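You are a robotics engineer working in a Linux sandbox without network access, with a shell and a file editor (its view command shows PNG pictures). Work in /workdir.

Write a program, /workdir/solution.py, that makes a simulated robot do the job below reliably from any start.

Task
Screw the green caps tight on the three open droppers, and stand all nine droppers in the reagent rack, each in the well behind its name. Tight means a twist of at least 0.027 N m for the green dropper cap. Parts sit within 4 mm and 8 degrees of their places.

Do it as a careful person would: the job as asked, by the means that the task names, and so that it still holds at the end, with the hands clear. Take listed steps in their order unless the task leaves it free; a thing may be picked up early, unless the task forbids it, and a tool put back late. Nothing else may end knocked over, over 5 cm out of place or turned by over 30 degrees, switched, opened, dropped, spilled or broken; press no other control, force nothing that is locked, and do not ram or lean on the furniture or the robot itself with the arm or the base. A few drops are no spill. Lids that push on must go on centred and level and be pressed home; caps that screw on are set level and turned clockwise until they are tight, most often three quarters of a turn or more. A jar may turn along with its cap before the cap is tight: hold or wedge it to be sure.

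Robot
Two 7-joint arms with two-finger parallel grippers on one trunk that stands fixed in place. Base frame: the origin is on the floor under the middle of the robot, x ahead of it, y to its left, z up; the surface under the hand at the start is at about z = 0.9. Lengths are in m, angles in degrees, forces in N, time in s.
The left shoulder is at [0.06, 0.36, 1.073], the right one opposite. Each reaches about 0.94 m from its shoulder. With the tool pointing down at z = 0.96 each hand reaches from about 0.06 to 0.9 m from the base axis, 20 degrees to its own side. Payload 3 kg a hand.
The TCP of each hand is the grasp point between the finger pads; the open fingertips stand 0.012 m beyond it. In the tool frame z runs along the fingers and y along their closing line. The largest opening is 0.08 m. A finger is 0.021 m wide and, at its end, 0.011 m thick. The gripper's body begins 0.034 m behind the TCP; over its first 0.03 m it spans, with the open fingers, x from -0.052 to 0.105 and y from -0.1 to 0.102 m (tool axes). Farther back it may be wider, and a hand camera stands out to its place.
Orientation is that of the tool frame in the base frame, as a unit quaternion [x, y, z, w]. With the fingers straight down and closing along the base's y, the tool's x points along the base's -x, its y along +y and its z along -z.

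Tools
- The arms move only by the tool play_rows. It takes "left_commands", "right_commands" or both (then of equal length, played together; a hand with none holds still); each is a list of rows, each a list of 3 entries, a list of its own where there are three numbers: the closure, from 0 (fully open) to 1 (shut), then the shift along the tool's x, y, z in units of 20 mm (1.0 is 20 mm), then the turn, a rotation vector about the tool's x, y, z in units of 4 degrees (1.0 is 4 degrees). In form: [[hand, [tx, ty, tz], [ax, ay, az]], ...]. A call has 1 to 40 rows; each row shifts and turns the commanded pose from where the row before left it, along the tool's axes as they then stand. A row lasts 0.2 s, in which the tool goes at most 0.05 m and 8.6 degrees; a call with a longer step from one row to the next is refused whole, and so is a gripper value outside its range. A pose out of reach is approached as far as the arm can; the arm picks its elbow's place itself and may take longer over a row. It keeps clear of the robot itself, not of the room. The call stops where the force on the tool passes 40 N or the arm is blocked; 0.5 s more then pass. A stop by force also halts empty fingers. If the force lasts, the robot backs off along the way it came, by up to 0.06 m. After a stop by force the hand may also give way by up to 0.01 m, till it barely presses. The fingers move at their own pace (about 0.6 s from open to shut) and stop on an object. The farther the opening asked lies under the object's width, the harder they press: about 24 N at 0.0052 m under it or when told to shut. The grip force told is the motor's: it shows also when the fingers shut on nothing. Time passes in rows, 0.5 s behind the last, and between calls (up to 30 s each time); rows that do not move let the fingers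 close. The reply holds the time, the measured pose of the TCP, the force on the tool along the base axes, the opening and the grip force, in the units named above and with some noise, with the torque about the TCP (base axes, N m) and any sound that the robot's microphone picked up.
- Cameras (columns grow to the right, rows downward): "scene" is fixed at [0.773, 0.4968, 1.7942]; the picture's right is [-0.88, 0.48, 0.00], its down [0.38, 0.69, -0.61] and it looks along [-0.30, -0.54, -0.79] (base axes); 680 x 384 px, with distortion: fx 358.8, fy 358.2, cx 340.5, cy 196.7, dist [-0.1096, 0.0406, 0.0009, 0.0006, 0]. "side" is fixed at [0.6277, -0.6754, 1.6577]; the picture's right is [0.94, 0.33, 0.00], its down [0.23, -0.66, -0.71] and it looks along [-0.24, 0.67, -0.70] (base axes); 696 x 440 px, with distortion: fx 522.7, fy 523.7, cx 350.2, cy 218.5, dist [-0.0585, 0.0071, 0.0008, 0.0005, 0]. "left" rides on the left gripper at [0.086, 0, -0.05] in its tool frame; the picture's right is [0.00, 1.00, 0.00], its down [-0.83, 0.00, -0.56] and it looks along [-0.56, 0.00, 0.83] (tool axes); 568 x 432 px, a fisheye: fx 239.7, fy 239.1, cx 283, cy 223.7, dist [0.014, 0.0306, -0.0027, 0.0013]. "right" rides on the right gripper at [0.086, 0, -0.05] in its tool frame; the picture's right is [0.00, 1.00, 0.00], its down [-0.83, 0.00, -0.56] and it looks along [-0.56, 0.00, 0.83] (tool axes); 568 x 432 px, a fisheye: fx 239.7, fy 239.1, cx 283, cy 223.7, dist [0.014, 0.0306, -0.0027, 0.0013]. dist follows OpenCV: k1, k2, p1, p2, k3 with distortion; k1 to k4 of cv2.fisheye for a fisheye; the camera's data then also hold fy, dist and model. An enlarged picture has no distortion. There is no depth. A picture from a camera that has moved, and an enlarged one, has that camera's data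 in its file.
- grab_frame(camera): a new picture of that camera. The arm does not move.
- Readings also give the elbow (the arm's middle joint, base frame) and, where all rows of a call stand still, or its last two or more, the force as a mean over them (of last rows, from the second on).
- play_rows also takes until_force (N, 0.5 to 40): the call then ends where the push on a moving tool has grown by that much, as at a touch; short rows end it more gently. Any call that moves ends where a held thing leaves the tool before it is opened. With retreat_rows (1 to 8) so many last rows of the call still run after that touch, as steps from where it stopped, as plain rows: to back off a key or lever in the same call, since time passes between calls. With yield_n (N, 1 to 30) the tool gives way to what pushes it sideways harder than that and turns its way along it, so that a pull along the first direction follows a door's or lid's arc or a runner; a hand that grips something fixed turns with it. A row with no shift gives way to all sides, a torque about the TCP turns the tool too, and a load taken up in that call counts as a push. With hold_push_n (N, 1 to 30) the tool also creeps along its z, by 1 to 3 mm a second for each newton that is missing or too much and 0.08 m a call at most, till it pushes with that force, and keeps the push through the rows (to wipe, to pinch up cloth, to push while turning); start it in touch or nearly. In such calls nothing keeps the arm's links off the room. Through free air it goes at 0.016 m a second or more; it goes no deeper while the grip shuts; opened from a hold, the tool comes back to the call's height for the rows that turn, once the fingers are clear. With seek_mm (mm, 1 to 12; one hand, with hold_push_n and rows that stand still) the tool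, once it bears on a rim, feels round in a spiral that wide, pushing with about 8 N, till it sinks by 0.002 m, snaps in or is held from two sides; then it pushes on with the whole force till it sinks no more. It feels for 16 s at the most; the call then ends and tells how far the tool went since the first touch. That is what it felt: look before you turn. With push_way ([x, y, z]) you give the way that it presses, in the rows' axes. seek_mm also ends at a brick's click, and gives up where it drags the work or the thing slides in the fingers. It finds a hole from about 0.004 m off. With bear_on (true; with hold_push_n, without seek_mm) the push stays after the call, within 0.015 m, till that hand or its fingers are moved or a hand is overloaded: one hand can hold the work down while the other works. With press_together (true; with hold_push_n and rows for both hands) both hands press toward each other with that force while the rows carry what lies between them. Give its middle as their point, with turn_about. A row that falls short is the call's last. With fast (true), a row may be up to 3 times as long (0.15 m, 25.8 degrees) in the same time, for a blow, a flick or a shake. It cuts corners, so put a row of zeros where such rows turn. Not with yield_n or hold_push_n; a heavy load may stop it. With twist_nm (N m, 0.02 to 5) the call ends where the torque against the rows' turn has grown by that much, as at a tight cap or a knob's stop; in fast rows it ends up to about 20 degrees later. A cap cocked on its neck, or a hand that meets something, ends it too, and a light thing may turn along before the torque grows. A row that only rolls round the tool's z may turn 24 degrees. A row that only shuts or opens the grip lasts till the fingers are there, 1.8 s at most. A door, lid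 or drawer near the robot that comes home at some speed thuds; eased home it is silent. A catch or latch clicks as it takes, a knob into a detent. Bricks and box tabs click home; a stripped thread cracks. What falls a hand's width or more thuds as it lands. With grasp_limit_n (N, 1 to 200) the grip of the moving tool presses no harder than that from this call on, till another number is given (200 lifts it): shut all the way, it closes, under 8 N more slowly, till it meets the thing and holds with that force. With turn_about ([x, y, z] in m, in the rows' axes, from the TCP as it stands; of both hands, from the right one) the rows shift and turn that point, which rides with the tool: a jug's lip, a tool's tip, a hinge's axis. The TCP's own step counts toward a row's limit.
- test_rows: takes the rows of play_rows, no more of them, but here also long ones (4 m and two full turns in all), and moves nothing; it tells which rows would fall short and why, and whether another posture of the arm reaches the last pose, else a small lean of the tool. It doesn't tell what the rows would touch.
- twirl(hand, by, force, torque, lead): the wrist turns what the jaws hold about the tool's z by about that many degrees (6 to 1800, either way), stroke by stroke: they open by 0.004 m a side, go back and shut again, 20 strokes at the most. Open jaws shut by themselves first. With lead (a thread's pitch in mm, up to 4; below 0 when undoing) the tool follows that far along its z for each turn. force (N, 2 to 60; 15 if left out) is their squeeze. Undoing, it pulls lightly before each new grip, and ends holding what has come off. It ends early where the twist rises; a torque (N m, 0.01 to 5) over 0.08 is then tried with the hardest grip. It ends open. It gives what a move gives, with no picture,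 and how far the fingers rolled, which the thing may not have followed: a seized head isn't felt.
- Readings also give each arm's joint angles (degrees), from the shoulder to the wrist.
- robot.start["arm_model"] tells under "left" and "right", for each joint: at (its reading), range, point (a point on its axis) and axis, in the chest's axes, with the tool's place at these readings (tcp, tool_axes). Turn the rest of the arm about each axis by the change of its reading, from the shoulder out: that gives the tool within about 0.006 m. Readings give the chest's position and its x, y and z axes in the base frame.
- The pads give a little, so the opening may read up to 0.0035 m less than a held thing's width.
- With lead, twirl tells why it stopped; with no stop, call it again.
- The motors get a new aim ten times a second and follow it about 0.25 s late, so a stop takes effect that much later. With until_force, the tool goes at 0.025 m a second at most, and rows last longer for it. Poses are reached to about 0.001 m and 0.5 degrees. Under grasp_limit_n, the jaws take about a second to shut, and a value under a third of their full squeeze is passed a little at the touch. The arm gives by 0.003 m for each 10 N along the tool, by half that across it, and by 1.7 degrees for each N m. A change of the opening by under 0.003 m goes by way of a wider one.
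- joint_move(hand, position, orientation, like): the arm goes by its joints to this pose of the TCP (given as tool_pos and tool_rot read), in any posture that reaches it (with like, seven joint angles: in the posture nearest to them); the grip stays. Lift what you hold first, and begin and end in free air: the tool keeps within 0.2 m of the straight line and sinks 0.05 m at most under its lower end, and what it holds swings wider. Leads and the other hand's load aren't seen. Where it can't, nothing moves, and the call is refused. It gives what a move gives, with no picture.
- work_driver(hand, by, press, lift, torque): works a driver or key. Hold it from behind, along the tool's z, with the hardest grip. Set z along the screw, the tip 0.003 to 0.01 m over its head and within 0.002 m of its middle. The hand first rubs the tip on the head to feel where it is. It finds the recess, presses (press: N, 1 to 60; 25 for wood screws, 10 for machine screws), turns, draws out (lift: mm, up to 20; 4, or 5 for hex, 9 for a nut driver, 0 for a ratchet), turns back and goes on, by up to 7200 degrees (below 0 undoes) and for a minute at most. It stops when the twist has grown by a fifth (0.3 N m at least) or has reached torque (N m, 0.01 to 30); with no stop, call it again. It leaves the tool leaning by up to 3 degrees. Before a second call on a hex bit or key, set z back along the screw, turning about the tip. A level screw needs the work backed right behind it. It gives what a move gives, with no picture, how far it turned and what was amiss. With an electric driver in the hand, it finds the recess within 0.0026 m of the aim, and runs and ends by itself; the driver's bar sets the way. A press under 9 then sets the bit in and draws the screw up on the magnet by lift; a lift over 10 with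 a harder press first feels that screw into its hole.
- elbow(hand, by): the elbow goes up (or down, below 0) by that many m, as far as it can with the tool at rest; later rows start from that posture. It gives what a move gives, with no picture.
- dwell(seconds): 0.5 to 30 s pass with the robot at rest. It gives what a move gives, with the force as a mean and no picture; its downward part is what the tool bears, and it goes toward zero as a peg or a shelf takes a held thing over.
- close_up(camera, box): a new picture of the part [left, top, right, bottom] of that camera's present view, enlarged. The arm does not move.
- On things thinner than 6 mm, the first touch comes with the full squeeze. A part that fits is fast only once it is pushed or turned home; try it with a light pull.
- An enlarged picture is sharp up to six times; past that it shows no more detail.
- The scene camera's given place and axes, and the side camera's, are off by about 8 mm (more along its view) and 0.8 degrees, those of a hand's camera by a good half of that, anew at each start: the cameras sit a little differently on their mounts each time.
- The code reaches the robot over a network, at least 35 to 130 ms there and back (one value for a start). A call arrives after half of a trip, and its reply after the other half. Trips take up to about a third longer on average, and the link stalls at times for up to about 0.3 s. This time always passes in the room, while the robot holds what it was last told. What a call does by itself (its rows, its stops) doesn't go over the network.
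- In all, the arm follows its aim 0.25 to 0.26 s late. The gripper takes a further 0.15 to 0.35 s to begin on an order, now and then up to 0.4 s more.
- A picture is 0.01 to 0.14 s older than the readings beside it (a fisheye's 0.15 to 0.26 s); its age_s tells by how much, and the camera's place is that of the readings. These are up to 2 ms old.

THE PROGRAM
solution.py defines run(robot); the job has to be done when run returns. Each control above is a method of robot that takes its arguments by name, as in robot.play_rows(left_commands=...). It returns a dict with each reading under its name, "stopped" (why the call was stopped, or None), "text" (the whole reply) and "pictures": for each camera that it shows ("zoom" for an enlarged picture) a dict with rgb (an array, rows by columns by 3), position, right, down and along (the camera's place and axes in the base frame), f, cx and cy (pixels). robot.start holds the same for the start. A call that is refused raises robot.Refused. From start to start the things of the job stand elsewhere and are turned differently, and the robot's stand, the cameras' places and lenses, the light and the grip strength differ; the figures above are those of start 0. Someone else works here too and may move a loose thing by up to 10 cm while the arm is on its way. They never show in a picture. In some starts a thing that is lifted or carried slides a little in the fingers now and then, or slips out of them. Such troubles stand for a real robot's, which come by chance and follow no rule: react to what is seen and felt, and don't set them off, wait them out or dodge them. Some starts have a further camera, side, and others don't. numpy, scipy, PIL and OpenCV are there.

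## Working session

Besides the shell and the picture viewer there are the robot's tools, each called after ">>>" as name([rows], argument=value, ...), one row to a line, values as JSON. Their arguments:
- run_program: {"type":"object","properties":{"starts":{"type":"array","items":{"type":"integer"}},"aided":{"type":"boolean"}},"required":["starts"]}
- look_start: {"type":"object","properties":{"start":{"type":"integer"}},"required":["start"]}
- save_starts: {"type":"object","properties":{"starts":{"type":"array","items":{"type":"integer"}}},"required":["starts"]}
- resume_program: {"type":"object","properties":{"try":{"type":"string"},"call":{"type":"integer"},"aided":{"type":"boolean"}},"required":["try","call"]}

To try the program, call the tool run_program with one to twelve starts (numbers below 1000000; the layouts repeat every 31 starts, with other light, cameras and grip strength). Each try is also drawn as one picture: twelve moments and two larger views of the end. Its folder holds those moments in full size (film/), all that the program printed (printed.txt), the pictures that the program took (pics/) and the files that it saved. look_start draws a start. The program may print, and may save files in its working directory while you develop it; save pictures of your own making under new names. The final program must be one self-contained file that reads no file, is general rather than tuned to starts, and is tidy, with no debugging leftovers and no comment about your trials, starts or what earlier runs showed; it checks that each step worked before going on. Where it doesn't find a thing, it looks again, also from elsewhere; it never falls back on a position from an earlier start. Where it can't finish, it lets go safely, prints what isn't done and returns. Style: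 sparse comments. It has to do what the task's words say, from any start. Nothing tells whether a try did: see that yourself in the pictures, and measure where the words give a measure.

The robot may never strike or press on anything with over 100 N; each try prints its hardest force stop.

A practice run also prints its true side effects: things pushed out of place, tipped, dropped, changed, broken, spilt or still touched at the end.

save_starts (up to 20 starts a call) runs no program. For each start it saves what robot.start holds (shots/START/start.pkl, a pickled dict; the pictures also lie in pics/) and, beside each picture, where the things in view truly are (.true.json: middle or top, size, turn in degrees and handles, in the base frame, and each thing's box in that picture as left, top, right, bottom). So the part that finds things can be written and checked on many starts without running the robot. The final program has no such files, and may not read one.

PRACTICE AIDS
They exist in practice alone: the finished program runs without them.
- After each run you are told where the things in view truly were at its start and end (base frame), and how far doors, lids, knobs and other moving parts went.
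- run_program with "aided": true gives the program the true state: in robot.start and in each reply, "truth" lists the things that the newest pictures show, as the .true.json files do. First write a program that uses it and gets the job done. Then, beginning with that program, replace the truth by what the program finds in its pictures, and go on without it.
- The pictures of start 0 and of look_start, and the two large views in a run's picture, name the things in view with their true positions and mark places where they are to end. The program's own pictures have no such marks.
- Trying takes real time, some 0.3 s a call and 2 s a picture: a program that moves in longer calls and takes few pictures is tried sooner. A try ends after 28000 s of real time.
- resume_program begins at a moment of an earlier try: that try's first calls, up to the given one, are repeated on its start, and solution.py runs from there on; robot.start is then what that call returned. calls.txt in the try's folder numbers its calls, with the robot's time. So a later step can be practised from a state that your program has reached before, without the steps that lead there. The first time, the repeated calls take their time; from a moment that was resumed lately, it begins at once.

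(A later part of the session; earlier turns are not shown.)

```bash
cd /workdir; cat src/p0_head.py src/p1_view.py src/p2_calib.py src/p3_fit.py
```

```text
"""Caps the three open droppers and stands all nine in the reagent rack."""
import cv2
import numpy as np
from scipy import ndimage
from scipy.optimize import least_squares, linear_sum_assignment
from scipy.spatial.transform import Rotation

HANDS = ('left', 'right')
TABLE = 0.9
UP = np.array([0.0, 0.0, 1.0])


def length(v):
    return np.sqrt(np.einsum('...i,...i', v, v))


def unit(v):
    return v / length(v)[..., None]


def at(xy, z):
    return np.array([xy[0], xy[1], z], float)


def heading(degrees):
    return np.array([np.cos(np.radians(degrees)), np.sin(np.radians(degrees))])


def bearing(v):
    return np.degrees(np.arctan2(v[1], v[0]))


def wrap(degrees):
    return (degrees + 180.0) % 360.0 - 180.0


def grid(low, high, step):
    xs, ys = (np.arange(a, b + step / 2, step) for a, b in zip(low, high))
    return np.stack(np.meshgrid(xs, ys, indexing='ij'), -1)


def lifted(xy, z):
    return np.concatenate([xy, np.broadcast_to(z, xy.shape[:-1])[..., None]], -1)


def grey(rgb):
    return rgb @ np.full(3, 1 / 3, np.float32)


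def pick(image, pixels):
    count = pixels.size // 2
    padded = np.zeros((-(-count // 512) * 512, 2), np.float32)
    padded[:count] = pixels.reshape(-1, 2)
    values = cv2.remap(image, padded.reshape(-1, 512, 2), None, cv2.INTER_LINEAR)
    return values.reshape(len(padded), -1)[:count].reshape(pixels.shape[:-1] + image.shape[2:])


class View:
    """A hand camera's picture. `mount` corrects its given pose: own shift, own turn, base-frame offset."""

    def __init__(self, picture, mount=np.zeros(9)):
        self.picture = picture
        self.rgb = np.asarray(picture['rgb'])
        self.focal = np.array([picture['f'], picture.get('fy', picture['f'])])
        self.centre = np.array([picture['cx'], picture['cy']]) - 0.5
        self.fisheye = picture['dist'] if picture.get('model') == 'fisheye' else None
        self.place(mount)

    def place(self, mount):
        given = np.array([self.picture[k] for k in ('right', 'down', 'along')], float).T
        given = Rotation.from_matrix(given).as_matrix()
        self.eye = self.picture['position'] + given @ mount[:3] - mount[6:]
        self.axes = given @ Rotation.from_rotvec(mount[3:6]).as_matrix()

    def _bend(self, angle):
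        k, a2 = self.fisheye, angle * angle
        return angle * (1 + a2 * (k[0] + a2 * (k[1] + a2 * (k[2] + a2 * k[3]))))

    def project(self, points):
        local = (np.asarray(points, float) - self.eye) @ self.axes
        if self.fisheye is None:
            return local[..., :2] / np.maximum(local[..., 2:], 1e-6) * self.focal + self.centre
        radius = length(local[..., :2])[..., None] + 1e-12
        angle = np.minimum(np.arctan2(radius, local[..., 2:]), 1.6)
        return local[..., :2] / radius * self._bend(angle) * self.focal + self.centre

    def rays(self, pixels):
        flat = (np.asarray(pixels, float) - self.centre) / self.focal
        if self.fisheye is None:
            return unit(lifted(flat, 1.0)) @ self.axes.T
        radius = length(flat) + 1e-12
        table = np.linspace(0, 1.6, 800)
        angle = np.interp(radius, self._bend(table), table)
        return lifted(flat * (np.sin(angle) / radius)[..., None], np.cos(angle)) @ self.axes.T

    def on_level(self, pixels, z):
        rays = self.rays(pixels)
        return self.eye + rays * (z - self.eye[2]) / rays[..., 2:]

    def sample(self, image, points):
        return pick(image, self.project(points))

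    def shows(self, points):
        """Which points lie in the picture, clear of its rim and of the gripper."""
        pixels = self.project(points)
        flat = (pixels - self.centre) / self.focal
        inside = np.minimum(*np.moveaxis(np.minimum(pixels - 2, np.array(self.rgb.shape[1::-1]) - 3 - pixels), -1, 0)) > 0
        if self.fisheye is None:
            return inside & ((np.asarray(points) - self.eye) @ self.axes[:, 2] > 0)
        return inside & (length(flat) < 1.13) & (flat[..., 1] < 0.25)


AREA = (np.array([0.22, -0.60]), np.array([1.0, 0.62]))


def band_pass(image, fine, coarse):
    return cv2.GaussianBlur(image, (0, 0), fine) - cv2.GaussianBlur(image, (0, 0), coarse)


def peak_offset(scores, index):
    """Sub-cell place of a maximum."""
    place = np.array(index, float)
    for axis, step in enumerate(np.eye(scores.ndim, dtype=int)):
        if 0 < index[axis] < scores.shape[axis] - 1:
            low, mid, high = (scores[tuple(index + k * step)] for k in (-1, 0, 1))
            if 2 * mid - low - high > 1e-9:
                place[axis] += (high - low) / (2 * (2 * mid - low - high))
    return place


def summit(scores):
    return np.array(np.unravel_index(np.argmax(scores), scores.shape))


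def counter_matches(views, search):
    """Pixels of two views that show the same spot of the counter's pattern."""
    cells = lifted(grid(*AREA, 0.001), TABLE)
    half, plans = 16, []
    for view in views:
        seen = view.shows(cells) & (length(cells[..., :2] - view.eye[:2]) < 0.27)
        size = 2 * (half + search) + 1
        seen = cv2.erode(seen.astype(np.uint8), np.ones((size, size), np.uint8), borderValue=0)
        pattern = band_pass(np.log(view.sample(grey(view.rgb), cells) + 10), 0.8, 2.5)
        plans.append((np.clip(pattern, -0.08, 0.08), seen[::30, ::30] > 0))
    matches = []
    for a, (first, seen_a) in enumerate(plans):
        for b, (second, seen_b) in enumerate(plans[:a]):
            spots, wide = [], half + search
            for i, j in np.argwhere(seen_a & seen_b) * 30:
                scores = cv2.matchTemplate(second[i - wide:i + wide + 1, j - wide:j + wide + 1],
                                           first[i - half:i + half + 1, j - half:j + half + 1],
                                           cv2.TM_CCOEFF_NORMED)
                best = summit(scores)
                if scores.max() > 0.45 and (scores > 0.7 * scores.max()).sum() < 16 and max(abs(best - search)) < search:
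                    spots.append([cells[i, j], cells[i, j] + at(peak_offset(scores, best) - search, 0) * 0.001])
            if spots:
                spots = np.array(spots)
                matches.append((views[a], views[a].project(spots[:, 0]), views[b], views[b].project(spots[:, 1])))
    return matches


def calibrate(views, tools):
    """Finds how the camera really sits, so that its views of the counter agree. `tools` are the tool's poses."""
    terms = np.vstack([np.hstack([np.eye(3)[:, :2], axes]) for _, axes in tools])
    offsets = np.concatenate([view.picture['position'] - tool[0] for view, tool in zip(views, tools)])
    offset = at(np.linalg.lstsq(terms, offsets, rcond=None)[0], 0)
    mount = np.zeros(6)

    def misfit(trial):
        for view in views:
            view.place(np.r_[trial, offset])
        gaps = [(a.on_level(p, TABLE) - b.on_level(q, TABLE))[:, :2].ravel() for a, p, b, q in matches]
        return np.concatenate(gaps + [trial * np.repeat([0.03, 0.01], 3)]) * 1000

    for search in (24, 4):
        matches = counter_matches(views, search)
        if sum(len(match[1]) for match in matches) < 30:
            return None
        for scale in (2.0, 0.3):
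            mount = least_squares(misfit, mount, loss='cauchy', f_scale=scale, x_scale=0.005).x
        gaps = misfit(mount)
    print('DBG calib', len(gaps) // 2, np.median(abs(gaps)).round(3), (mount * np.repeat([1000, 57.3], 3)).round(2))
    return np.r_[mount, offset] if np.median(abs(gaps)) < 0.6 else None


def outline(view, shape, base, axis):
    """Short strokes along the edges that a round thing shows to the view."""
    to_eye = view.eye - base
    height = to_eye @ axis
    distance = length(to_eye - height * axis)
    front = (to_eye - height * axis) / distance
    along = np.linspace(0, 1, 12)
    strokes = []
    for kind, *numbers in shape:
        if kind == 'side':
            r0, h0, r1, h1 = numbers
            radii, heights = r0 + (r1 - r0) * along, h0 + (h1 - h0) * along
            angles = np.arccos(np.clip((radii + (r1 - r0) / (h1 - h0) * (height - heights)) / distance, -1, 1))
            strokes += [(radii, heights, angles), (radii, heights, -angles)]
        else:
            middle = 0 if kind == 'near' else np.pi
            strokes += [(numbers[0] + 0 * along, numbers[1] + 0 * along, middle + 0.75 * (along + part))
                        for part in (-1.5, -0.5, 0.5)]
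    radii, heights, angles = (np.array(part)[..., None] for part in zip(*strokes))
    return base + heights * axis + radii * (np.cos(angles) * front + np.sin(angles) * np.cross(axis, front))


def edge_strength(view, blur, strokes, moved):
    """How sharply the picture changes across each of the moved strokes."""
    pixels, size = view.project(moved), np.array(view.rgb.shape[1::-1])
    low = np.clip([pixels[..., k].min() - 3 * blur - 2 for k in (0, 1)], 0, size - 4).astype(int)
    high = np.clip([pixels[..., k].max() + 3 * blur + 3 for k in (0, 1)], low + 4, size).astype(int)
    image = cv2.GaussianBlur(np.log(view.rgb[low[1]:high[1], low[0]:high[0]] + np.float32(20)), (0, 0), blur)
    right, down = (pick(cv2.Sobel(image, cv2.CV_32F, *order), pixels - low) for order in ((1, 0), (0, 1)))
    tangents = unit(np.gradient(view.project(strokes), axis=-2)).astype(np.float32)
    across = np.einsum('tspc,sp->tsc', right, tangents[..., 1]) - np.einsum('tspc,sp->tsc', down, tangents[..., 0])
    return length(across) * 0.31 * blur / strokes.shape[1]


def fit(views, shape, base, axis, shifts, tilts=(), middle=0.0):
    """Moves a shape onto the edges in the pictures, by these shifts and these tilts about the height `middle` at most."""
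    freedoms = np.array([[*shift, 0, 0, 0] for shift in shifts] + [[0, 0, 0, *tilt] for tilt in tilts])
    lever = 0.7 * max(abs(stroke[2] - middle) for stroke in shape)
    spans = length(freedoms[:, :3]) + lever * length(freedoms[:, 3:])
    step = 0.0007 if len(freedoms) < 3 else 0.0011
    counts = np.ceil(spans / step).astype(int)
    freedoms = freedoms / counts[:, None]
    for stage in range(4):
        trials = np.stack(np.meshgrid(*[np.arange(-n, n + 1) for n in counts]), -1).reshape(-1, len(counts)) @ freedoms
        pivot, strengths = base + middle * axis, []
        for view in views:
            strokes = outline(view, shape, base, axis)
            moved = strokes + trials[:, None, None, :3] + np.cross(trials[:, None, None, 3:], strokes - pivot)
            blur = max(1.0, 0.55 * step * view.focal[0] / length(pivot - view.eye))
            strengths.append(edge_strength(view, blur, strokes, moved))
        scores = np.sqrt(np.concatenate(strengths, 1)).mean(1)
        best = trials[np.argmax(scores)]
        axis = Rotation.from_rotvec(best[3:]).apply(axis)
        base = pivot + best[:3] - middle * axis
        freedoms, step, counts = freedoms / 2.2, step / 2.2, np.full(len(counts), 3 if len(counts) < 4 else 2)
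    return base, axis, scores.max()
```

```bash
cd /workdir; cat src/p4_things.py src/p5_survey.py
```

```text
NAMES = {'THIOSULFATE': 'green', 'ALKALINITY DYE': 'green', 'ACID TITRANT': 'green',
         'DPD BUFFER': 'yellow', 'DPD DYE': 'yellow', 'PHENOL RED': 'red',
         'CALCIUM BUFFER': 'blue', 'CALCIUM DYE': 'blue', 'EDTA TITRANT': 'blue'}
HUES = {'green': (-0.68, 0.74, -0.06), 'yellow': (0.47, 0.34, -0.81),
        'blue': (-0.68, -0.04, 0.73), 'red': (0.82, -0.39, -0.42)}
BODY_RADIUS, CAP_RADIUS, RIM_HEIGHT = 0.0135, 0.0106, 0.0583
BODY = [('side', BODY_RADIUS, 0.008, BODY_RADIUS, 0.038), ('side', 0.012, 0.040, 0.012, 0.048),
        ('near', BODY_RADIUS, 0.0411), ('near', BODY_RADIUS, 0.0078)]
NECK = [('side', 0.0079, 0.059, 0.0079, 0.065), ('side', 0.0033, 0.0735, 0.0024, 0.0785),
        ('near', 0.008, 0.0599), ('far', 0.008, 0.066), ('far', 0.002, 0.0802)]
LETTER_WIDTHS = {'I': 12, 'M': 56, 'E': 32, 'F': 31, 'L': 32, 'T': 37, 'A': 46, 'Y': 46, ' ': 12}


def cap_shape(rim):
    return [('side', CAP_RADIUS, rim + 0.002, CAP_RADIUS, rim + 0.024),
            ('near', CAP_RADIUS, rim + 0.0003), ('far', 0.0103, rim + 0.0263)]


def chroma(tones):
    return tones @ np.float32(np.eye(3) - 1 / 3)


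def has_hue(tones, colour):
    along = tones @ np.float32(HUES[colour])
    return (along > 0.3) & (along > 0.95 * length(chroma(tones)))


def lettering(text, width, height=None):
    """The text as it would be printed, dark on light."""
    parts = []
    for letter in text:
        canvas = np.zeros((120, 120), np.uint8)
        cv2.putText(canvas, '-' if letter == ' ' else letter, (10, 100), cv2.FONT_HERSHEY_SIMPLEX, 3, 255, 9)
        x, y, w, h = cv2.boundingRect(canvas)
        glyph = cv2.resize(canvas[y:y + h, x:x + w], (LETTER_WIDTHS.get(letter, 42), 81)) * (letter != ' ')
        parts.append(np.pad(glyph, ((0, 0), (2 if letter in 'AYT' else 7 if letter == 'I' else 5,) * 2)))
    line = np.hstack(parts)[:, 4:-4].astype(np.float32)
    line = cv2.resize(line, (width, height or round(width * 81 / line.shape[1])), interpolation=cv2.INTER_AREA)
    return -band_pass(np.pad(line, 12), 1.0, 5)[10:-10, 10:-10]


def likeness(rgb, prints):
    image = band_pass(np.log(grey(rgb) + 10), 0.7, 5)
    return max(cv2.matchTemplate(image, print_, cv2.TM_CCOEFF_NORMED).max() for print_ in prints)


class Thing:
    """A loose 'cap', an 'open' dropper or a 'capped' one."""
    # shape, height, radius, height of the grip, radius there
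    KINDS = {'cap': (cap_shape(0), 0.027, CAP_RADIUS, 0.023, CAP_RADIUS),
             'open': (BODY + NECK, 0.081, BODY_RADIUS, 0.071, 0.007),
             'capped': (BODY + cap_shape(RIM_HEIGHT), 0.085, BODY_RADIUS, 0.078, CAP_RADIUS)}

    def __init__(self, kind, colour, base, axis=UP):
        self.colour, self.base, self.axis = colour, base, axis
        self.name, self.side, self.tight, self.score = None, 0.0, colour != 'green', 0.0
        self.become(kind)

    def become(self, kind):
        self.kind = kind
        self.shape, self.height, self.radius, self.grip_height, self.grip_radius = self.KINDS[kind]

    def __str__(self):
        noun = 'cap' if self.kind == 'cap' else f'{self.kind} dropper'
        return f'{(self.name or self.colour).lower()} {noun} at ({self.base[0]:.3f}, {self.base[1]:.3f})'

    @property
    def standing(self):
        return self.axis[2] > 0.7

    def point(self, height):
        return self.base + height * self.axis

    def distance(self, xy):
        """From its axis, as seen from above."""
        span = self.height * self.axis[:2]
        share = np.clip((xy - self.base[:2]) @ span / (span @ span + 1e-9), 0, 1)
        return length(xy - self.base[:2] - share[..., None] * span)

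    def locate(self, views, within=0.005):
        self.base, _, self.score = fit(views, self.shape, self.base, self.axis, [(within, 0, 0), (0, within, 0)])

    def coloured(self, view):
        """How much of the cap's place shows the cap's colour."""
        spots = self.point(self.height - 0.0135) + 0.007 * (np.indices((3, 3, 3)).reshape(3, -1).T - 1) / 1.5
        tones = np.log(view.sample(view.rgb, spots) + 8.0) - np.median(np.log(view.rgb[::4, ::4] + 8.0), (0, 1))
        return has_hue(tones, self.colour).mean()

    def surface(self, heights, azimuths):
        rings = BODY_RADIUS * heading(azimuths).T
        return self.base + lifted(np.broadcast_to(rings, (len(heights),) + rings.shape), heights[:, None])

    def read(self, view, names):
        """The name that the label shows to this view, if it is beyond doubt."""
        facing = bearing(view.eye - self.base)
        label = view.sample(view.rgb, self.surface(np.arange(0.0365, 0.0245, -0.00015), facing + np.arange(-85, 85, 0.637)))
        scores = sorted((likeness(label, [lettering(name, width) for width in (134, 137, 140, 143)]), name) for name in names)
        print('DBG read', [(round(float(s), 2), n) for s, n in scores])
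        return scores[-1][1] if scores[-1][0] > max([0.55] + [score + 0.17 for score, _ in scores[:-1]]) else None

    def label_side(self, views):
        """The azimuth of the label's coloured band, and how well that fits the views."""
        azimuths = np.arange(0, 360, 4.0)
        marks, weights = np.zeros(len(azimuths)), np.zeros(len(azimuths))
        for view in views:
            weight = np.maximum(heading(azimuths).T @ unit((view.eye - self.base)[:2]) - 0.4, 0)
            band, paper = (np.log(view.sample(view.rgb, self.surface(np.array(heights), azimuths)) + 8.0)
                           for heights in ((0.0352, 0.0372, 0.0392), (0.009, 0.014, 0.028)))
            tint = chroma(band.mean(0) - paper.mean(0)) @ np.float32(HUES[self.colour])
            marks += weight * np.clip(tint, 0, 0.25)
            weights += weight
        marks /= weights + 0.2
        within = abs(wrap(azimuths - azimuths[:, None])) < 70
        fits = ndimage.gaussian_filter1d(within @ marks / within.sum(1) - ~within @ marks / (~within).sum(1), 3, mode='wrap')
        return azimuths[np.argmax(fits)], fits.max()


class Rack:
    """The rack's own x points from the names to their wells."""
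    TOP, SIZE = 0.93, np.array([0.132, 0.292])
    WELLS = np.array([(0.042, 0.057 * (2 - k)) for k in range(5)] + [(-0.020, 0.057 * (1.5 - k)) for k in range(4)])
    LABEL, LABEL_SIZE = np.array([-0.0323, 0]), np.array([0.0194, 0.0526])

    def __init__(self, centre, angle):
        self.centre, self.angle = centre, angle
        self.names = None

    def points(self, local, turn=0.0):
        angle = self.angle + turn
        return lifted(self.centre + local @ np.array([heading(angle), heading(angle + 90)]), self.TOP)

    def covers(self, xy, margin):
        local = (xy - self.centre) @ np.array([heading(self.angle), heading(self.angle + 90)]).T
        return (abs(local) < self.SIZE / 2 + margin).all(-1)

    def register(self, views, step, reach, turns):
        """Moves the rack onto its white labels in the pictures; tells how well they match."""
        local = grid(-self.SIZE / 2 - reach, self.SIZE / 2 + reach, step)
        edge = round(reach / step)
        offsets = local[edge:-edge, edge:-edge, None] - self.WELLS - self.LABEL
        model = np.clip((self.LABEL_SIZE / 2 - abs(offsets)) / step + 0.5, 0, 1).prod(-1).sum(-1).astype(np.float32)
        scores = []
        for turn in turns:
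            points = self.points(local, turn)
            plans = [np.where(view.shows(points), view.sample(view.rgb, points).min(-1), np.nan) for view in views]
            plan = median(np.array(plans, np.float32))
            low, high = np.nanpercentile(plan, (35, 92)) if np.isfinite(plan).any() else (0, 0)
            plan = np.nan_to_num(np.clip((plan - low) / (high - low + 1) * 2 - 0.5, 0, 1), nan=0.2).astype(np.float32)
            scores.append(cv2.matchTemplate(band_pass(plan, 1, 5), band_pass(model, 1, 5), cv2.TM_CCOEFF_NORMED))
        scores = np.array(scores)
        index, *shift = peak_offset(scores, summit(scores))
        self.angle += np.interp(index, np.arange(len(turns)), turns)
        self.centre = self.points((np.array(shift) - edge) * step)[:2]
        return scores.max()

    def well(self, name):
        return self.points(self.WELLS[self.names.index(name)])

    def read(self, view, index):
        """How well each name matches the label before this well."""
        local = self.WELLS[index] + self.LABEL - grid((-0.0115, -0.028), (0.0115, 0.028), 0.0003)
        label = view.sample(view.rgb, self.points(local))
        scores = []
        for name in NAMES:
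            words = name.split()
            lines = [label] if len(words) == 1 else [label[:45], label[-45:]]
            sizes = [[(min(round(len(word) * height * aspect), 160), height) for height in (13, 15, 17, 19)
                      for aspect in (0.88, 0.94, 1.0, 1.06, 1.12)] for word in words]
            scores.append(np.mean([likeness(line, [lettering(word, *size) for size in options])
                                   for line, word, options in zip(lines, words, sizes)]))
        return scores


CELL = 0.002
CELLS = grid(*AREA, CELL)


def blur(image, sigma):
    return cv2.GaussianBlur(image.astype(np.float32), (0, 0), sigma)


def local_mean(image, weights, sigma):
    def smooth(part):
        small = cv2.resize(part.astype(np.float32), None, fx=0.25, fy=0.25, interpolation=cv2.INTER_AREA)
        return cv2.resize(blur(small, sigma / 4), part.shape[1::-1])
    return smooth(np.nan_to_num(image) * weights[..., None]) / (smooth(weights)[..., None] + 1e-4)


def median(stack):
    """The median along the first axis of all that isn't NaN."""
    count = (~np.isnan(stack)).sum(0, keepdims=True)
    ordered = np.sort(stack, 0)
    return sum(np.take_along_axis(ordered, k, 0)[0] for k in ((count - 1) // 2, count // 2)) / 2


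def cell_of(xy):
    index = np.clip(np.round((np.asarray(xy)[..., :2] - AREA[0]) / CELL), 0, np.array(CELLS.shape[:2]) - 1).astype(int)
    return index[..., 0], index[..., 1]


def peaks(image, least, apart):
    tops = (image == ndimage.maximum_filter(image, int(2 * apart / CELL) + 1)) & (image > least)
    labels, count = ndimage.label(tops, np.ones((3, 3)))
    return [AREA[0] + CELL * np.array(c) for c in ndimage.center_of_mass(tops, labels, range(1, count + 1))]


def large(mask, area):
    labels = ndimage.label(mask)[0]
    return mask & (np.bincount(labels.ravel())[labels] * CELL ** 2 > area)


def distance_to(mask):
    return ndimage.distance_transform_edt(~mask) * CELL if mask.any() else np.ones(mask.shape)


class Survey:
    """What many views tell together: where the counter is bare, and what stands on it."""

    def __init__(self, views):
        self.views = views
        ground = lifted(CELLS, TABLE)
        self.seen = np.array([view.shows(ground) & (length(CELLS - view.eye[:2]) < 0.55) for view in views])
        self.tones = np.array([blur(np.log(view.sample(blur(view.rgb, 0.5), ground) + 8), 0.8) for view in views])
        self.tones[~self.seen] = np.nan
        for tones, seen in zip(self.tones, self.seen):
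            tones -= np.median(tones[seen][::7], 0)
        for _ in range(2):
            plan = median(self.tones)
            for tones, seen in zip(self.tones, self.seen):
                tones -= np.median((tones - plan)[seen][::7], 0)
                tones -= local_mean(tones - plan, abs(tones - plan).max(-1) < 0.15, 20)
        self.plan = plan = np.nan_to_num(median(self.tones))
        change = np.array([blur(np.minimum(abs(c.mean(-1)) + 2 * abs(chroma(c)).max(-1), 0.4), 0.7)
                           for c in np.nan_to_num(self.tones - plan)])
        count = self.seen.sum(0)
        flat = (((change < 0.07) & self.seen).sum(0) > 0.35 * count) & (count >= 3) & (abs(chroma(plan)).max(-1) < 0.12)
        light = (plan - local_mean(plan, flat & (abs(plan.mean(-1)) < 0.25), 40)).mean(-1)
        self.paper = ndimage.binary_fill_holes(large(flat & (light > 0.25), 0.01))
        self.ground = flat & (light > -0.45) & ((light < 0.16) | (distance_to(self.paper) < 0.007))
        self.ground = ndimage.binary_opening(self.ground, iterations=2)
        self.filled = np.where(self.ground, np.clip((change - 0.05) / 0.1, 0, 1), 1)
        self.hues = {colour: has_hue(np.nan_to_num(self.tones), colour) for colour in HUES}
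        self.dark = distance_to(large(ndimage.binary_opening(light < -0.5, iterations=3), 0.002)) < 0.01
        self.dark = ndimage.binary_fill_holes(self.dark)
        self.broad = large(distance_to(distance_to(self.ground) > 0.026) < 0.028, 0.012)
        self.telling = self.seen & ~self.broad
        self.taken = np.zeros_like(self.broad)

    def count(self, marks, z):
        """Sums what the views have marked on the counter along their rays through the level z."""
        total = 0
        for view, mark in zip(self.views, marks):
            scale = (view.eye[2] - TABLE) / (view.eye[2] - z)
            i, j = (view.eye[:2] - AREA[0]) / CELL * (1 - scale)
            total = total + cv2.warpAffine(mark.astype(np.float32), np.array([[scale, 0, j], [0, scale, i]]),
                                           mark.shape[1::-1], flags=cv2.INTER_LINEAR | cv2.WARP_INVERSE_MAP)
        return total

    def hue_share(self, colour, z):
        return self.count(self.hues[colour], z) / np.maximum(self.count(self.seen, z), 3)

    def solid_share(self, z):
        rays = self.count(self.telling, z)
        return (self.count(self.filled * self.telling, z) + 0.69 * np.maximum(3 - rays, 0)) / np.maximum(rays, 3)

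    def explain(self, thing):
        """Rays that meet a known thing tell nothing of others."""
        self.taken |= thing.distance(CELLS) < 0.02
        for view, telling in zip(self.views, self.telling):
            ball = thing.radius * 1.25 * unit(np.indices((3, 3, 2)).reshape(3, -1).T - [1, 1, 0.5])
            points = np.vstack([thing.point(height) + ball for height in (0.004, thing.height - 0.006)])
            shadow = view.eye + (points - view.eye) * (view.eye[2] - TABLE) / (view.eye[2] - points[:, 2:])
            corners = cv2.convexHull(((shadow[:, :2] - AREA[0]) / CELL)[:, ::-1].round().astype(np.int32))
            cv2.fillConvexPoly(telling.view(np.uint8), corners, 0)

    def nearest(self, point, count):
        views = [view for view in self.views if view.shows(point + np.outer([-0.04, 0.04], UP)).all()]
        return sorted(views, key=lambda view: length(view.eye - point))[:count]

    def heights(self):
        levels = np.arange(TABLE + 0.005, 1.09, 0.005)
        sums = np.cumsum([self.solid_share(z) - 0.68 for z in levels], 0)
        heights = np.where((sums.max(0) > 0.3) | self.broad, levels[sums.argmax(0)], TABLE)
        heights[self.taken] = TABLE
        # Low fringes round the known things are their shadows.
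        sure = large((heights > TABLE) & (distance_to(self.taken) > np.where(heights > 0.955, 0.012, 0.03)), 0.0002)
        heights[distance_to(sure) > 0.012] = TABLE
        # Even colour stops the rays without being tall: so the sponge, dark things and the floor beyond the edge.
        sponge = large(ndimage.binary_opening(self.plan @ np.float32([-0.3, 1, -0.7]) > 0.3, iterations=6), 0.002)
        heights = np.where(distance_to(sponge) < 0.045, np.minimum(heights, 0.936), heights)
        tall = (heights > 1.04) & (distance_to(self.dark) > 0.015) & (CELLS[..., 0] > AREA[0][0] + 0.13)
        tall = ndimage.binary_opening(tall, iterations=4)
        return np.where(distance_to(tall) < 0.008, heights, np.minimum(heights, 0.996))

    def rack(self):
        blue = ndimage.binary_closing(self.hue_share('blue', Rack.TOP) > 0.4, iterations=8)
        labels, count = ndimage.label(large(blue, 0.012))
        best, best_score = None, 0.35
        for label in range(1, count + 1):
            centre, sides, angle = cv2.minAreaRect(CELLS[labels == label].astype(np.float32))
            views = self.nearest(at(centre, Rack.TOP), 3)
            for flip in (0, 180) if views else ():
                rack = Rack(np.array(centre), angle + 90 * (sides[0] > sides[1]) + flip)
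                score = rack.register(views, 0.002, 0.04, np.arange(-10, 11, 2))
                if score > best_score:
                    best, best_score = rack, score
                    rack.register(views, 0.001, 0.005, np.arange(-2, 2.1, 0.5))
        return best

    def candidates(self, kind, colour, marks, least):
        for xy in peaks(marks, least, 0.015):
            thing = Thing(kind, colour, at(xy, TABLE + 0.001 * self.paper[cell_of(xy)]))
            views = self.nearest(thing.point(0.04), 6)
            if len(views) > 2:
                thing.locate(views)
                thing.score *= marks[cell_of(xy)]
                yield thing

    def coloured(self, kind, colour, wanted):
        marks = blur(self.hue_share(colour, 0.913 if kind == 'cap' else 0.972), 2) * ~self.broad
        found = sorted(self.candidates(kind, colour, marks, 0.6), key=lambda thing: -thing.score)
        return [thing for thing in found if thing.score > 0.4][:max(wanted, 0)]

    def open_droppers(self, wanted):
        body = blur(np.mean([self.solid_share(z) for z in (0.92, 0.935, 0.95, 0.96)], 0), 2.5)
        above = blur(self.solid_share(0.99), 4)
        found = list(self.candidates('open', 'green', body * ~(self.broad | self.dark | self.taken), 0.75)) if wanted > 0 else []
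        for thing in found:
            around = body[cell_of(thing.base[:2] + 0.026 * heading(np.arange(0, 360, 10)).T)]
            band = thing.label_side(self.nearest(thing.point(0.04), 12))[1]
            thing.dbg = (thing.score, above[cell_of(thing.base)], band, np.median(around))
            thing.score += (2 * min(band, 0.05) - 0.4 * max(above[cell_of(thing.base)] - 0.4, 0)
                            - 0.5 * max(np.median(around) - 0.5, 0))
        self.dbg = sorted(found, key=lambda thing: -thing.score)
        return sorted((thing for thing in found if thing.score > 0.35), key=lambda thing: -thing.score)[:wanted]

    def hole_depth(self, well):
        """How much darker than the rack's top a well looks; nothing like it when a dropper stands there."""
        circle = lifted(heading(np.arange(0, 360, 15)).T, 0.0)
        depths = [np.log(np.median(view.sample(view.rgb[..., 2].copy(), well + 0.0175 * circle)) + 8.0)
                  - np.log(np.percentile(view.sample(view.rgb.max(-1), well + 0.009 * circle), 80) + 8.0)
                  for view in self.nearest(well, 4)]
        return np.median(depths) if depths else 0.0

    def things(self, racked):
        """The caps and droppers on the counter, given the names of those in the rack."""
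        wanted = {colour: sum(NAMES[name] == colour for name in NAMES if name not in racked) for colour in HUES}
        found = [thing for colour in HUES for thing in self.coloured('capped', colour, wanted[colour])]
        uncapped = wanted['green'] - sum(thing.colour == 'green' for thing in found)
        found += self.coloured('cap', 'green', uncapped)
        for thing in found:
            self.explain(thing)
        for thing in self.open_droppers(uncapped):
            self.explain(thing)
            found.append(thing)
        for thing in found:
            thing.side = thing.label_side(self.nearest(thing.point(0.04), 12))[0]
        return found
```

```bash
cd /workdir; cat src/p6_arm.py src/p7_room.py
```

```text
class Trouble(Exception):
    """A step did not work out; the robot makes safe and looks again."""


def attitude(yaw, pitch):
    """Tool axes: the camera lies opposite `yaw`, and the fingers lean toward it by `pitch`."""
    return (Rotation.from_euler('ZY', [yaw, -pitch], degrees=True) * Rotation.from_quat([0, 1, 0, 0])).as_matrix()


def ease(count):
    steps = np.minimum(np.minimum(np.arange(1, count + 1), np.arange(count, 0, -1)) - 0.5, 2)
    return np.cumsum(steps) / steps.sum()


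class Arm:
    REACH, FOLD, WRIST, FLANGE, OPENING = 0.706, 0.22, 0.088, 0.207, 0.08

    def __init__(self, link, hand):
        self.link, self.hand = link, hand
        self.side = 1 if hand == 'left' else -1
        self.shoulder = np.add(link.reading['chest position'], link.robot.start['arm_model'][hand]['point'][0])
        self.mount = np.zeros(9)
        self.closure = 0.0

    def read(self, name):
        return self.link.reading[f'{self.hand}_{name}']

    @property
    def position(self):
        return np.array(self.read('tool_pos'), float)

    @property
    def axes(self):
        return Rotation.from_quat(self.read('tool_rot')).as_matrix()

    @property
    def yaw(self):
        return bearing(self.axes[:, 1]) - 90

    @property
    def pitch(self):
        return np.degrees(np.arctan2(self.axes[:2, 2] @ heading(self.yaw), -self.axes[2, 2]))

    @property
    def width(self):
        return self.read('gripper_width')

    def roll(self, position, yaw):
        """The wrist's turn, counted through the range that it has."""
        middle = -45 * self.side
        return middle + wrap(yaw - bearing(position[:2] - self.shoulder[:2]) - middle)

    def yaw_for(self, position, roll):
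        return bearing(position[:2] - self.shoulder[:2]) + roll

    def slack(self, position, yaw, pitch=0.0):
        """By how many metres the pose is within reach."""
        axes = attitude(yaw, pitch)
        back = (self.shoulder - position) @ axes + [0, 0, self.FLANGE]
        span = np.hypot(back[2], np.hypot(*back[:2]) - self.WRIST)
        turns = (bearing(back), self.roll(position, yaw))
        return min(self.REACH - span, span - self.FOLD, *((150 - abs(wrap(turn + 45 * self.side))) * 0.001 for turn in turns))

    def path(self, position, yaw, pitch, shares):
        start, here = self.position, (self.roll(self.position, self.yaw), self.pitch)
        there = (self.roll(position, yaw), pitch)
        for share in shares:
            point = start + share * (position - start)
            roll, lean = np.add(here, share * np.subtract(there, here))
            yield point, attitude(self.yaw_for(point, roll), lean)

    def rows_needed(self, position, yaw, pitch, step, turn):
        swing = abs(self.roll(position, yaw) - self.roll(self.position, self.yaw))
        swing += abs(wrap(self.yaw_for(position, 0) - self.yaw_for(self.position, 0)))
        return max(length(position - self.position) / step, np.hypot(swing, pitch - self.pitch) / turn)

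    def rows(self, poses):
        rows, point, axes = [], self.position, self.axes
        for next_point, next_axes in poses:
            turn = Rotation.from_matrix(axes.T @ next_axes).as_rotvec(degrees=True)
            rows.append(self.row((next_point - point) @ axes, turn))
            point, axes = next_point, next_axes
        return rows

    def row(self, shift=(0, 0, 0), turn=(0, 0, 0)):
        return [self.closure, [float(v) / 0.02 for v in shift], [float(v) / 4 for v in turn]]

    def play(self, rows, **options):
        return self.link.call('play_rows', **{self.hand + '_commands': rows}, **options)

    def shift(self, offset, step=0.02, **options):
        """A straight move that keeps the tool's axes; tells why it was stopped, if it was."""
        count = int(np.clip(np.ceil(length(offset) / step), 1, 39))
        return self.play([self.row(np.asarray(offset) @ self.axes / count)] * count + [self.row()], **options)['stopped']

    def settle(self, position, yaw, pitch, tolerance=0.001):
        """Trims the pose till it is as asked."""
        for _ in range(6):
            miss = length(position - self.position)
            skew = np.hypot(wrap(yaw - self.yaw), np.degrees(Rotation.from_matrix(self.axes.T @ attitude(self.yaw, pitch)).magnitude()))
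            if miss < tolerance and skew < 1.0:
                return
            count = int(max(miss / 0.01, skew / 5)) + 1
            rows = self.rows(self.path(position, yaw, pitch, np.arange(1, count + 1) / count))
            if self.play(rows + [self.row()] * 2)['stopped']:
                break
        print('DBG settle', tolerance, (position - self.position).round(4), round(skew, 2))
        if length(position - self.position) > tolerance + 0.002:
            raise Trouble(f'the {self.hand} hand does not reach its place')

    def lower(self, z, step=0.005, force=3.0):
        """Goes straight down to z; tells whether it met something on the way."""
        return self.position[2] > z and bool(self.shift(UP * (z - self.position[2]), step, until_force=force))

    def open_to(self, width):
        self.closure = float(np.clip(1 - width / self.OPENING, 0, 1))
        self.play([self.row()])

    def view(self):
        return View(self.link.call('grab_frame', camera=self.hand)['pictures'][self.hand], self.mount)

    def eye(self):
        """Where the camera points now, without taking a picture."""
        picture = dict(self.link.robot.start['pictures'][self.hand])
        start = self.link.robot.start
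        turn = self.axes @ Rotation.from_quat(start[self.hand + '_tool_rot']).as_matrix().T
        picture['position'] = self.position + turn @ np.subtract(picture['position'], start[self.hand + '_tool_pos'])
        picture.update({name: turn @ picture[name] for name in ('right', 'down', 'along')})
        return View(picture, self.mount)

    def zoom(self, point, radius):
        """An enlarged picture of a ball round the point."""
        eye = self.eye()
        half = max(eye.focal[0] * radius / length(point - eye.eye), 36)
        size = np.array(eye.rgb.shape[1::-1])
        middle = np.clip(eye.project(point), half, size - half)
        box = [int(v) for v in (*(middle - half), *(middle + half))]
        return View(self.link.call('close_up', camera=self.hand, box=box)['pictures']['zoom'], self.mount)


class Link:
    """The robot's controls and its latest readings."""

    def __init__(self, robot):
        self.robot, self.reading = robot, robot.start
        self.arms = [Arm(self, hand) for hand in HANDS]

    def call(self, name, **arguments):
        try:
            reply = getattr(self.robot, name)(**arguments)
        except self.robot.Refused as refusal:
            raise Trouble(f'{name} was refused: {refusal}') from None
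        if 'left_tool_pos' in reply:
            self.reading = reply
        return reply

    def move(self, goals, step=0.06, turn=15.0):
        """Free moves of one or both arms, {arm: (position, yaw, pitch)}."""
        count = int(np.ceil(max(arm.rows_needed(*goal, step, turn) for arm, goal in goals.items()))) + 2
        rows = {arm.hand + '_commands': arm.rows(arm.path(*goal, ease(count))) + [arm.row()] * 2
                for arm, goal in goals.items()}
        for first in range(0, count, 38):
            last = first + (40 if first + 38 >= count else 38)
            reply = self.call('play_rows', fast=True, **{name: part[first:last] for name, part in rows.items()})
            if reply['stopped']:
                raise Trouble(f'a move was stopped: {reply["stopped"]}')


def gripper_points(opening):
    """Points that fill the gripper, in the tool's axes."""
    half = opening / 2
    boxes = [((-0.0105, half, -0.008), (0.0105, half + 0.015, 0.011)),
             ((-0.0105, half, -0.02), (0.0105, half + 0.021, -0.008)),
             ((-0.0105, half, -0.034), (0.0105, half + 0.026, -0.02)),
             ((-0.021, 0, -0.05), (0.021, 0.103, -0.034)), ((-0.028, 0, -0.10), (0.028, 0.103, -0.05)),
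             ((-0.053, 0, -0.10), (-0.03, 0.016, -0.046)), ((0.074, 0, -0.10), (0.111, 0.025, -0.05)),
             ((0.03, 0, -0.10), (0.074, 0.025, -0.075)), ((-0.045, 0, -0.17), (0.045, 0.045, -0.10))]
    points = np.vstack([np.stack(np.meshgrid(*[np.linspace(a, b, int((b - a) / 0.012) + 2) for a, b in zip(*box)]), -1)
                        .reshape(-1, 3) for box in boxes])
    return np.vstack([points, points * [1, -1, 1]])


class Room:
    """What stands where, and where a hand fits in between."""

    def __init__(self, survey, rack, things):
        self.rack, self.things = rack, things
        self.clutter = survey.heights()
        self.clutter[rack.covers(CELLS, 0.025)] = TABLE
        self.clutter[rack.covers(CELLS, 0.002)] = Rack.TOP
        self.bare = (survey.ground & ~survey.paper) | survey.taken & (distance_to(survey.paper) > 0.03)
        self.bare = ~large(~self.bare, 0.0004) & (self.clutter == TABLE)
        self.edge = CELLS[np.argmax(self.bare.mean(1) > 0.4), 0, 0]

    def heights(self, without=()):
        heights = self.clutter.copy()
        for thing in self.things:
            if thing not in without:
                top = thing.point(thing.height)[2] + (0 if thing.standing else thing.radius)
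                heights = np.where(thing.distance(CELLS) < thing.radius + 0.001, np.maximum(heights, top), heights)
        return heights

    def clearance(self, centre, without):
        """A function that tells how far points near the centre are from all obstacles."""
        step, reach = 0.003, 0.2
        cells = grid(centre[:2] - reach, centre[:2] + reach, step)
        solid = self.heights(without)[cell_of(cells)][..., None] > np.arange(TABLE + step / 2, 1.14, step)
        field = (ndimage.distance_transform_edt(~solid) - ndimage.distance_transform_edt(solid)) * step - step / 2
        origin = at(cells[0, 0], TABLE + step / 2)
        return lambda points: ndimage.map_coordinates(field, ((points - origin) / step).T, order=1, mode='nearest')

    def safe_height(self, start, end, hang, without=()):
        """The TCP's height at which the hand, and what hangs below it, pass over everything on the way."""
        span = end[:2] - start[:2]
        share = np.clip((CELLS - start[:2]) @ span / (span @ span + 1e-9), 0, 1)
        distance, heights = length(CELLS - start[:2] - share[..., None] * span), self.heights(without)
        return max(heights[distance < 0.06].max() + hang + 0.016, heights[distance < 0.125].max() - 0.015)

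    def poses(self, arms, point, opening, hang, without, pitches=(0,), least=0.003):
        """The ways (arm, yaw, pitch, clearance) in which a hand can come down to the point and rise again."""
        clearance, cloud = self.clearance(point, without), gripper_points(opening)
        top = at(point, max(self.safe_height(point, point, hang, without), 0.99 + hang))
        found = []
        for arm in arms:
            for yaw in np.arange(-180, 180, 7.5):
                for pitch in pitches:
                    if min(arm.slack(point, yaw, pitch), arm.slack(top, yaw, pitch)) > 0.006:
                        points = point + cloud @ attitude(yaw, pitch).T
                        room = min(clearance(points).min(), points[:, 2].min() - TABLE + 0.008)
                        if room > least:
                            found.append((arm, yaw, pitch, room))
        return found

    def free_cells(self, gap, without):
        """Bare counter that keeps the gap from all else, and on which a hand can turn."""
        heights = self.heights(without)
        return (distance_to(~self.bare) > 0.03) & (distance_to(heights > Rack.TOP - 0.01) > gap) & (distance_to(heights > 1.0) > 0.125)
```

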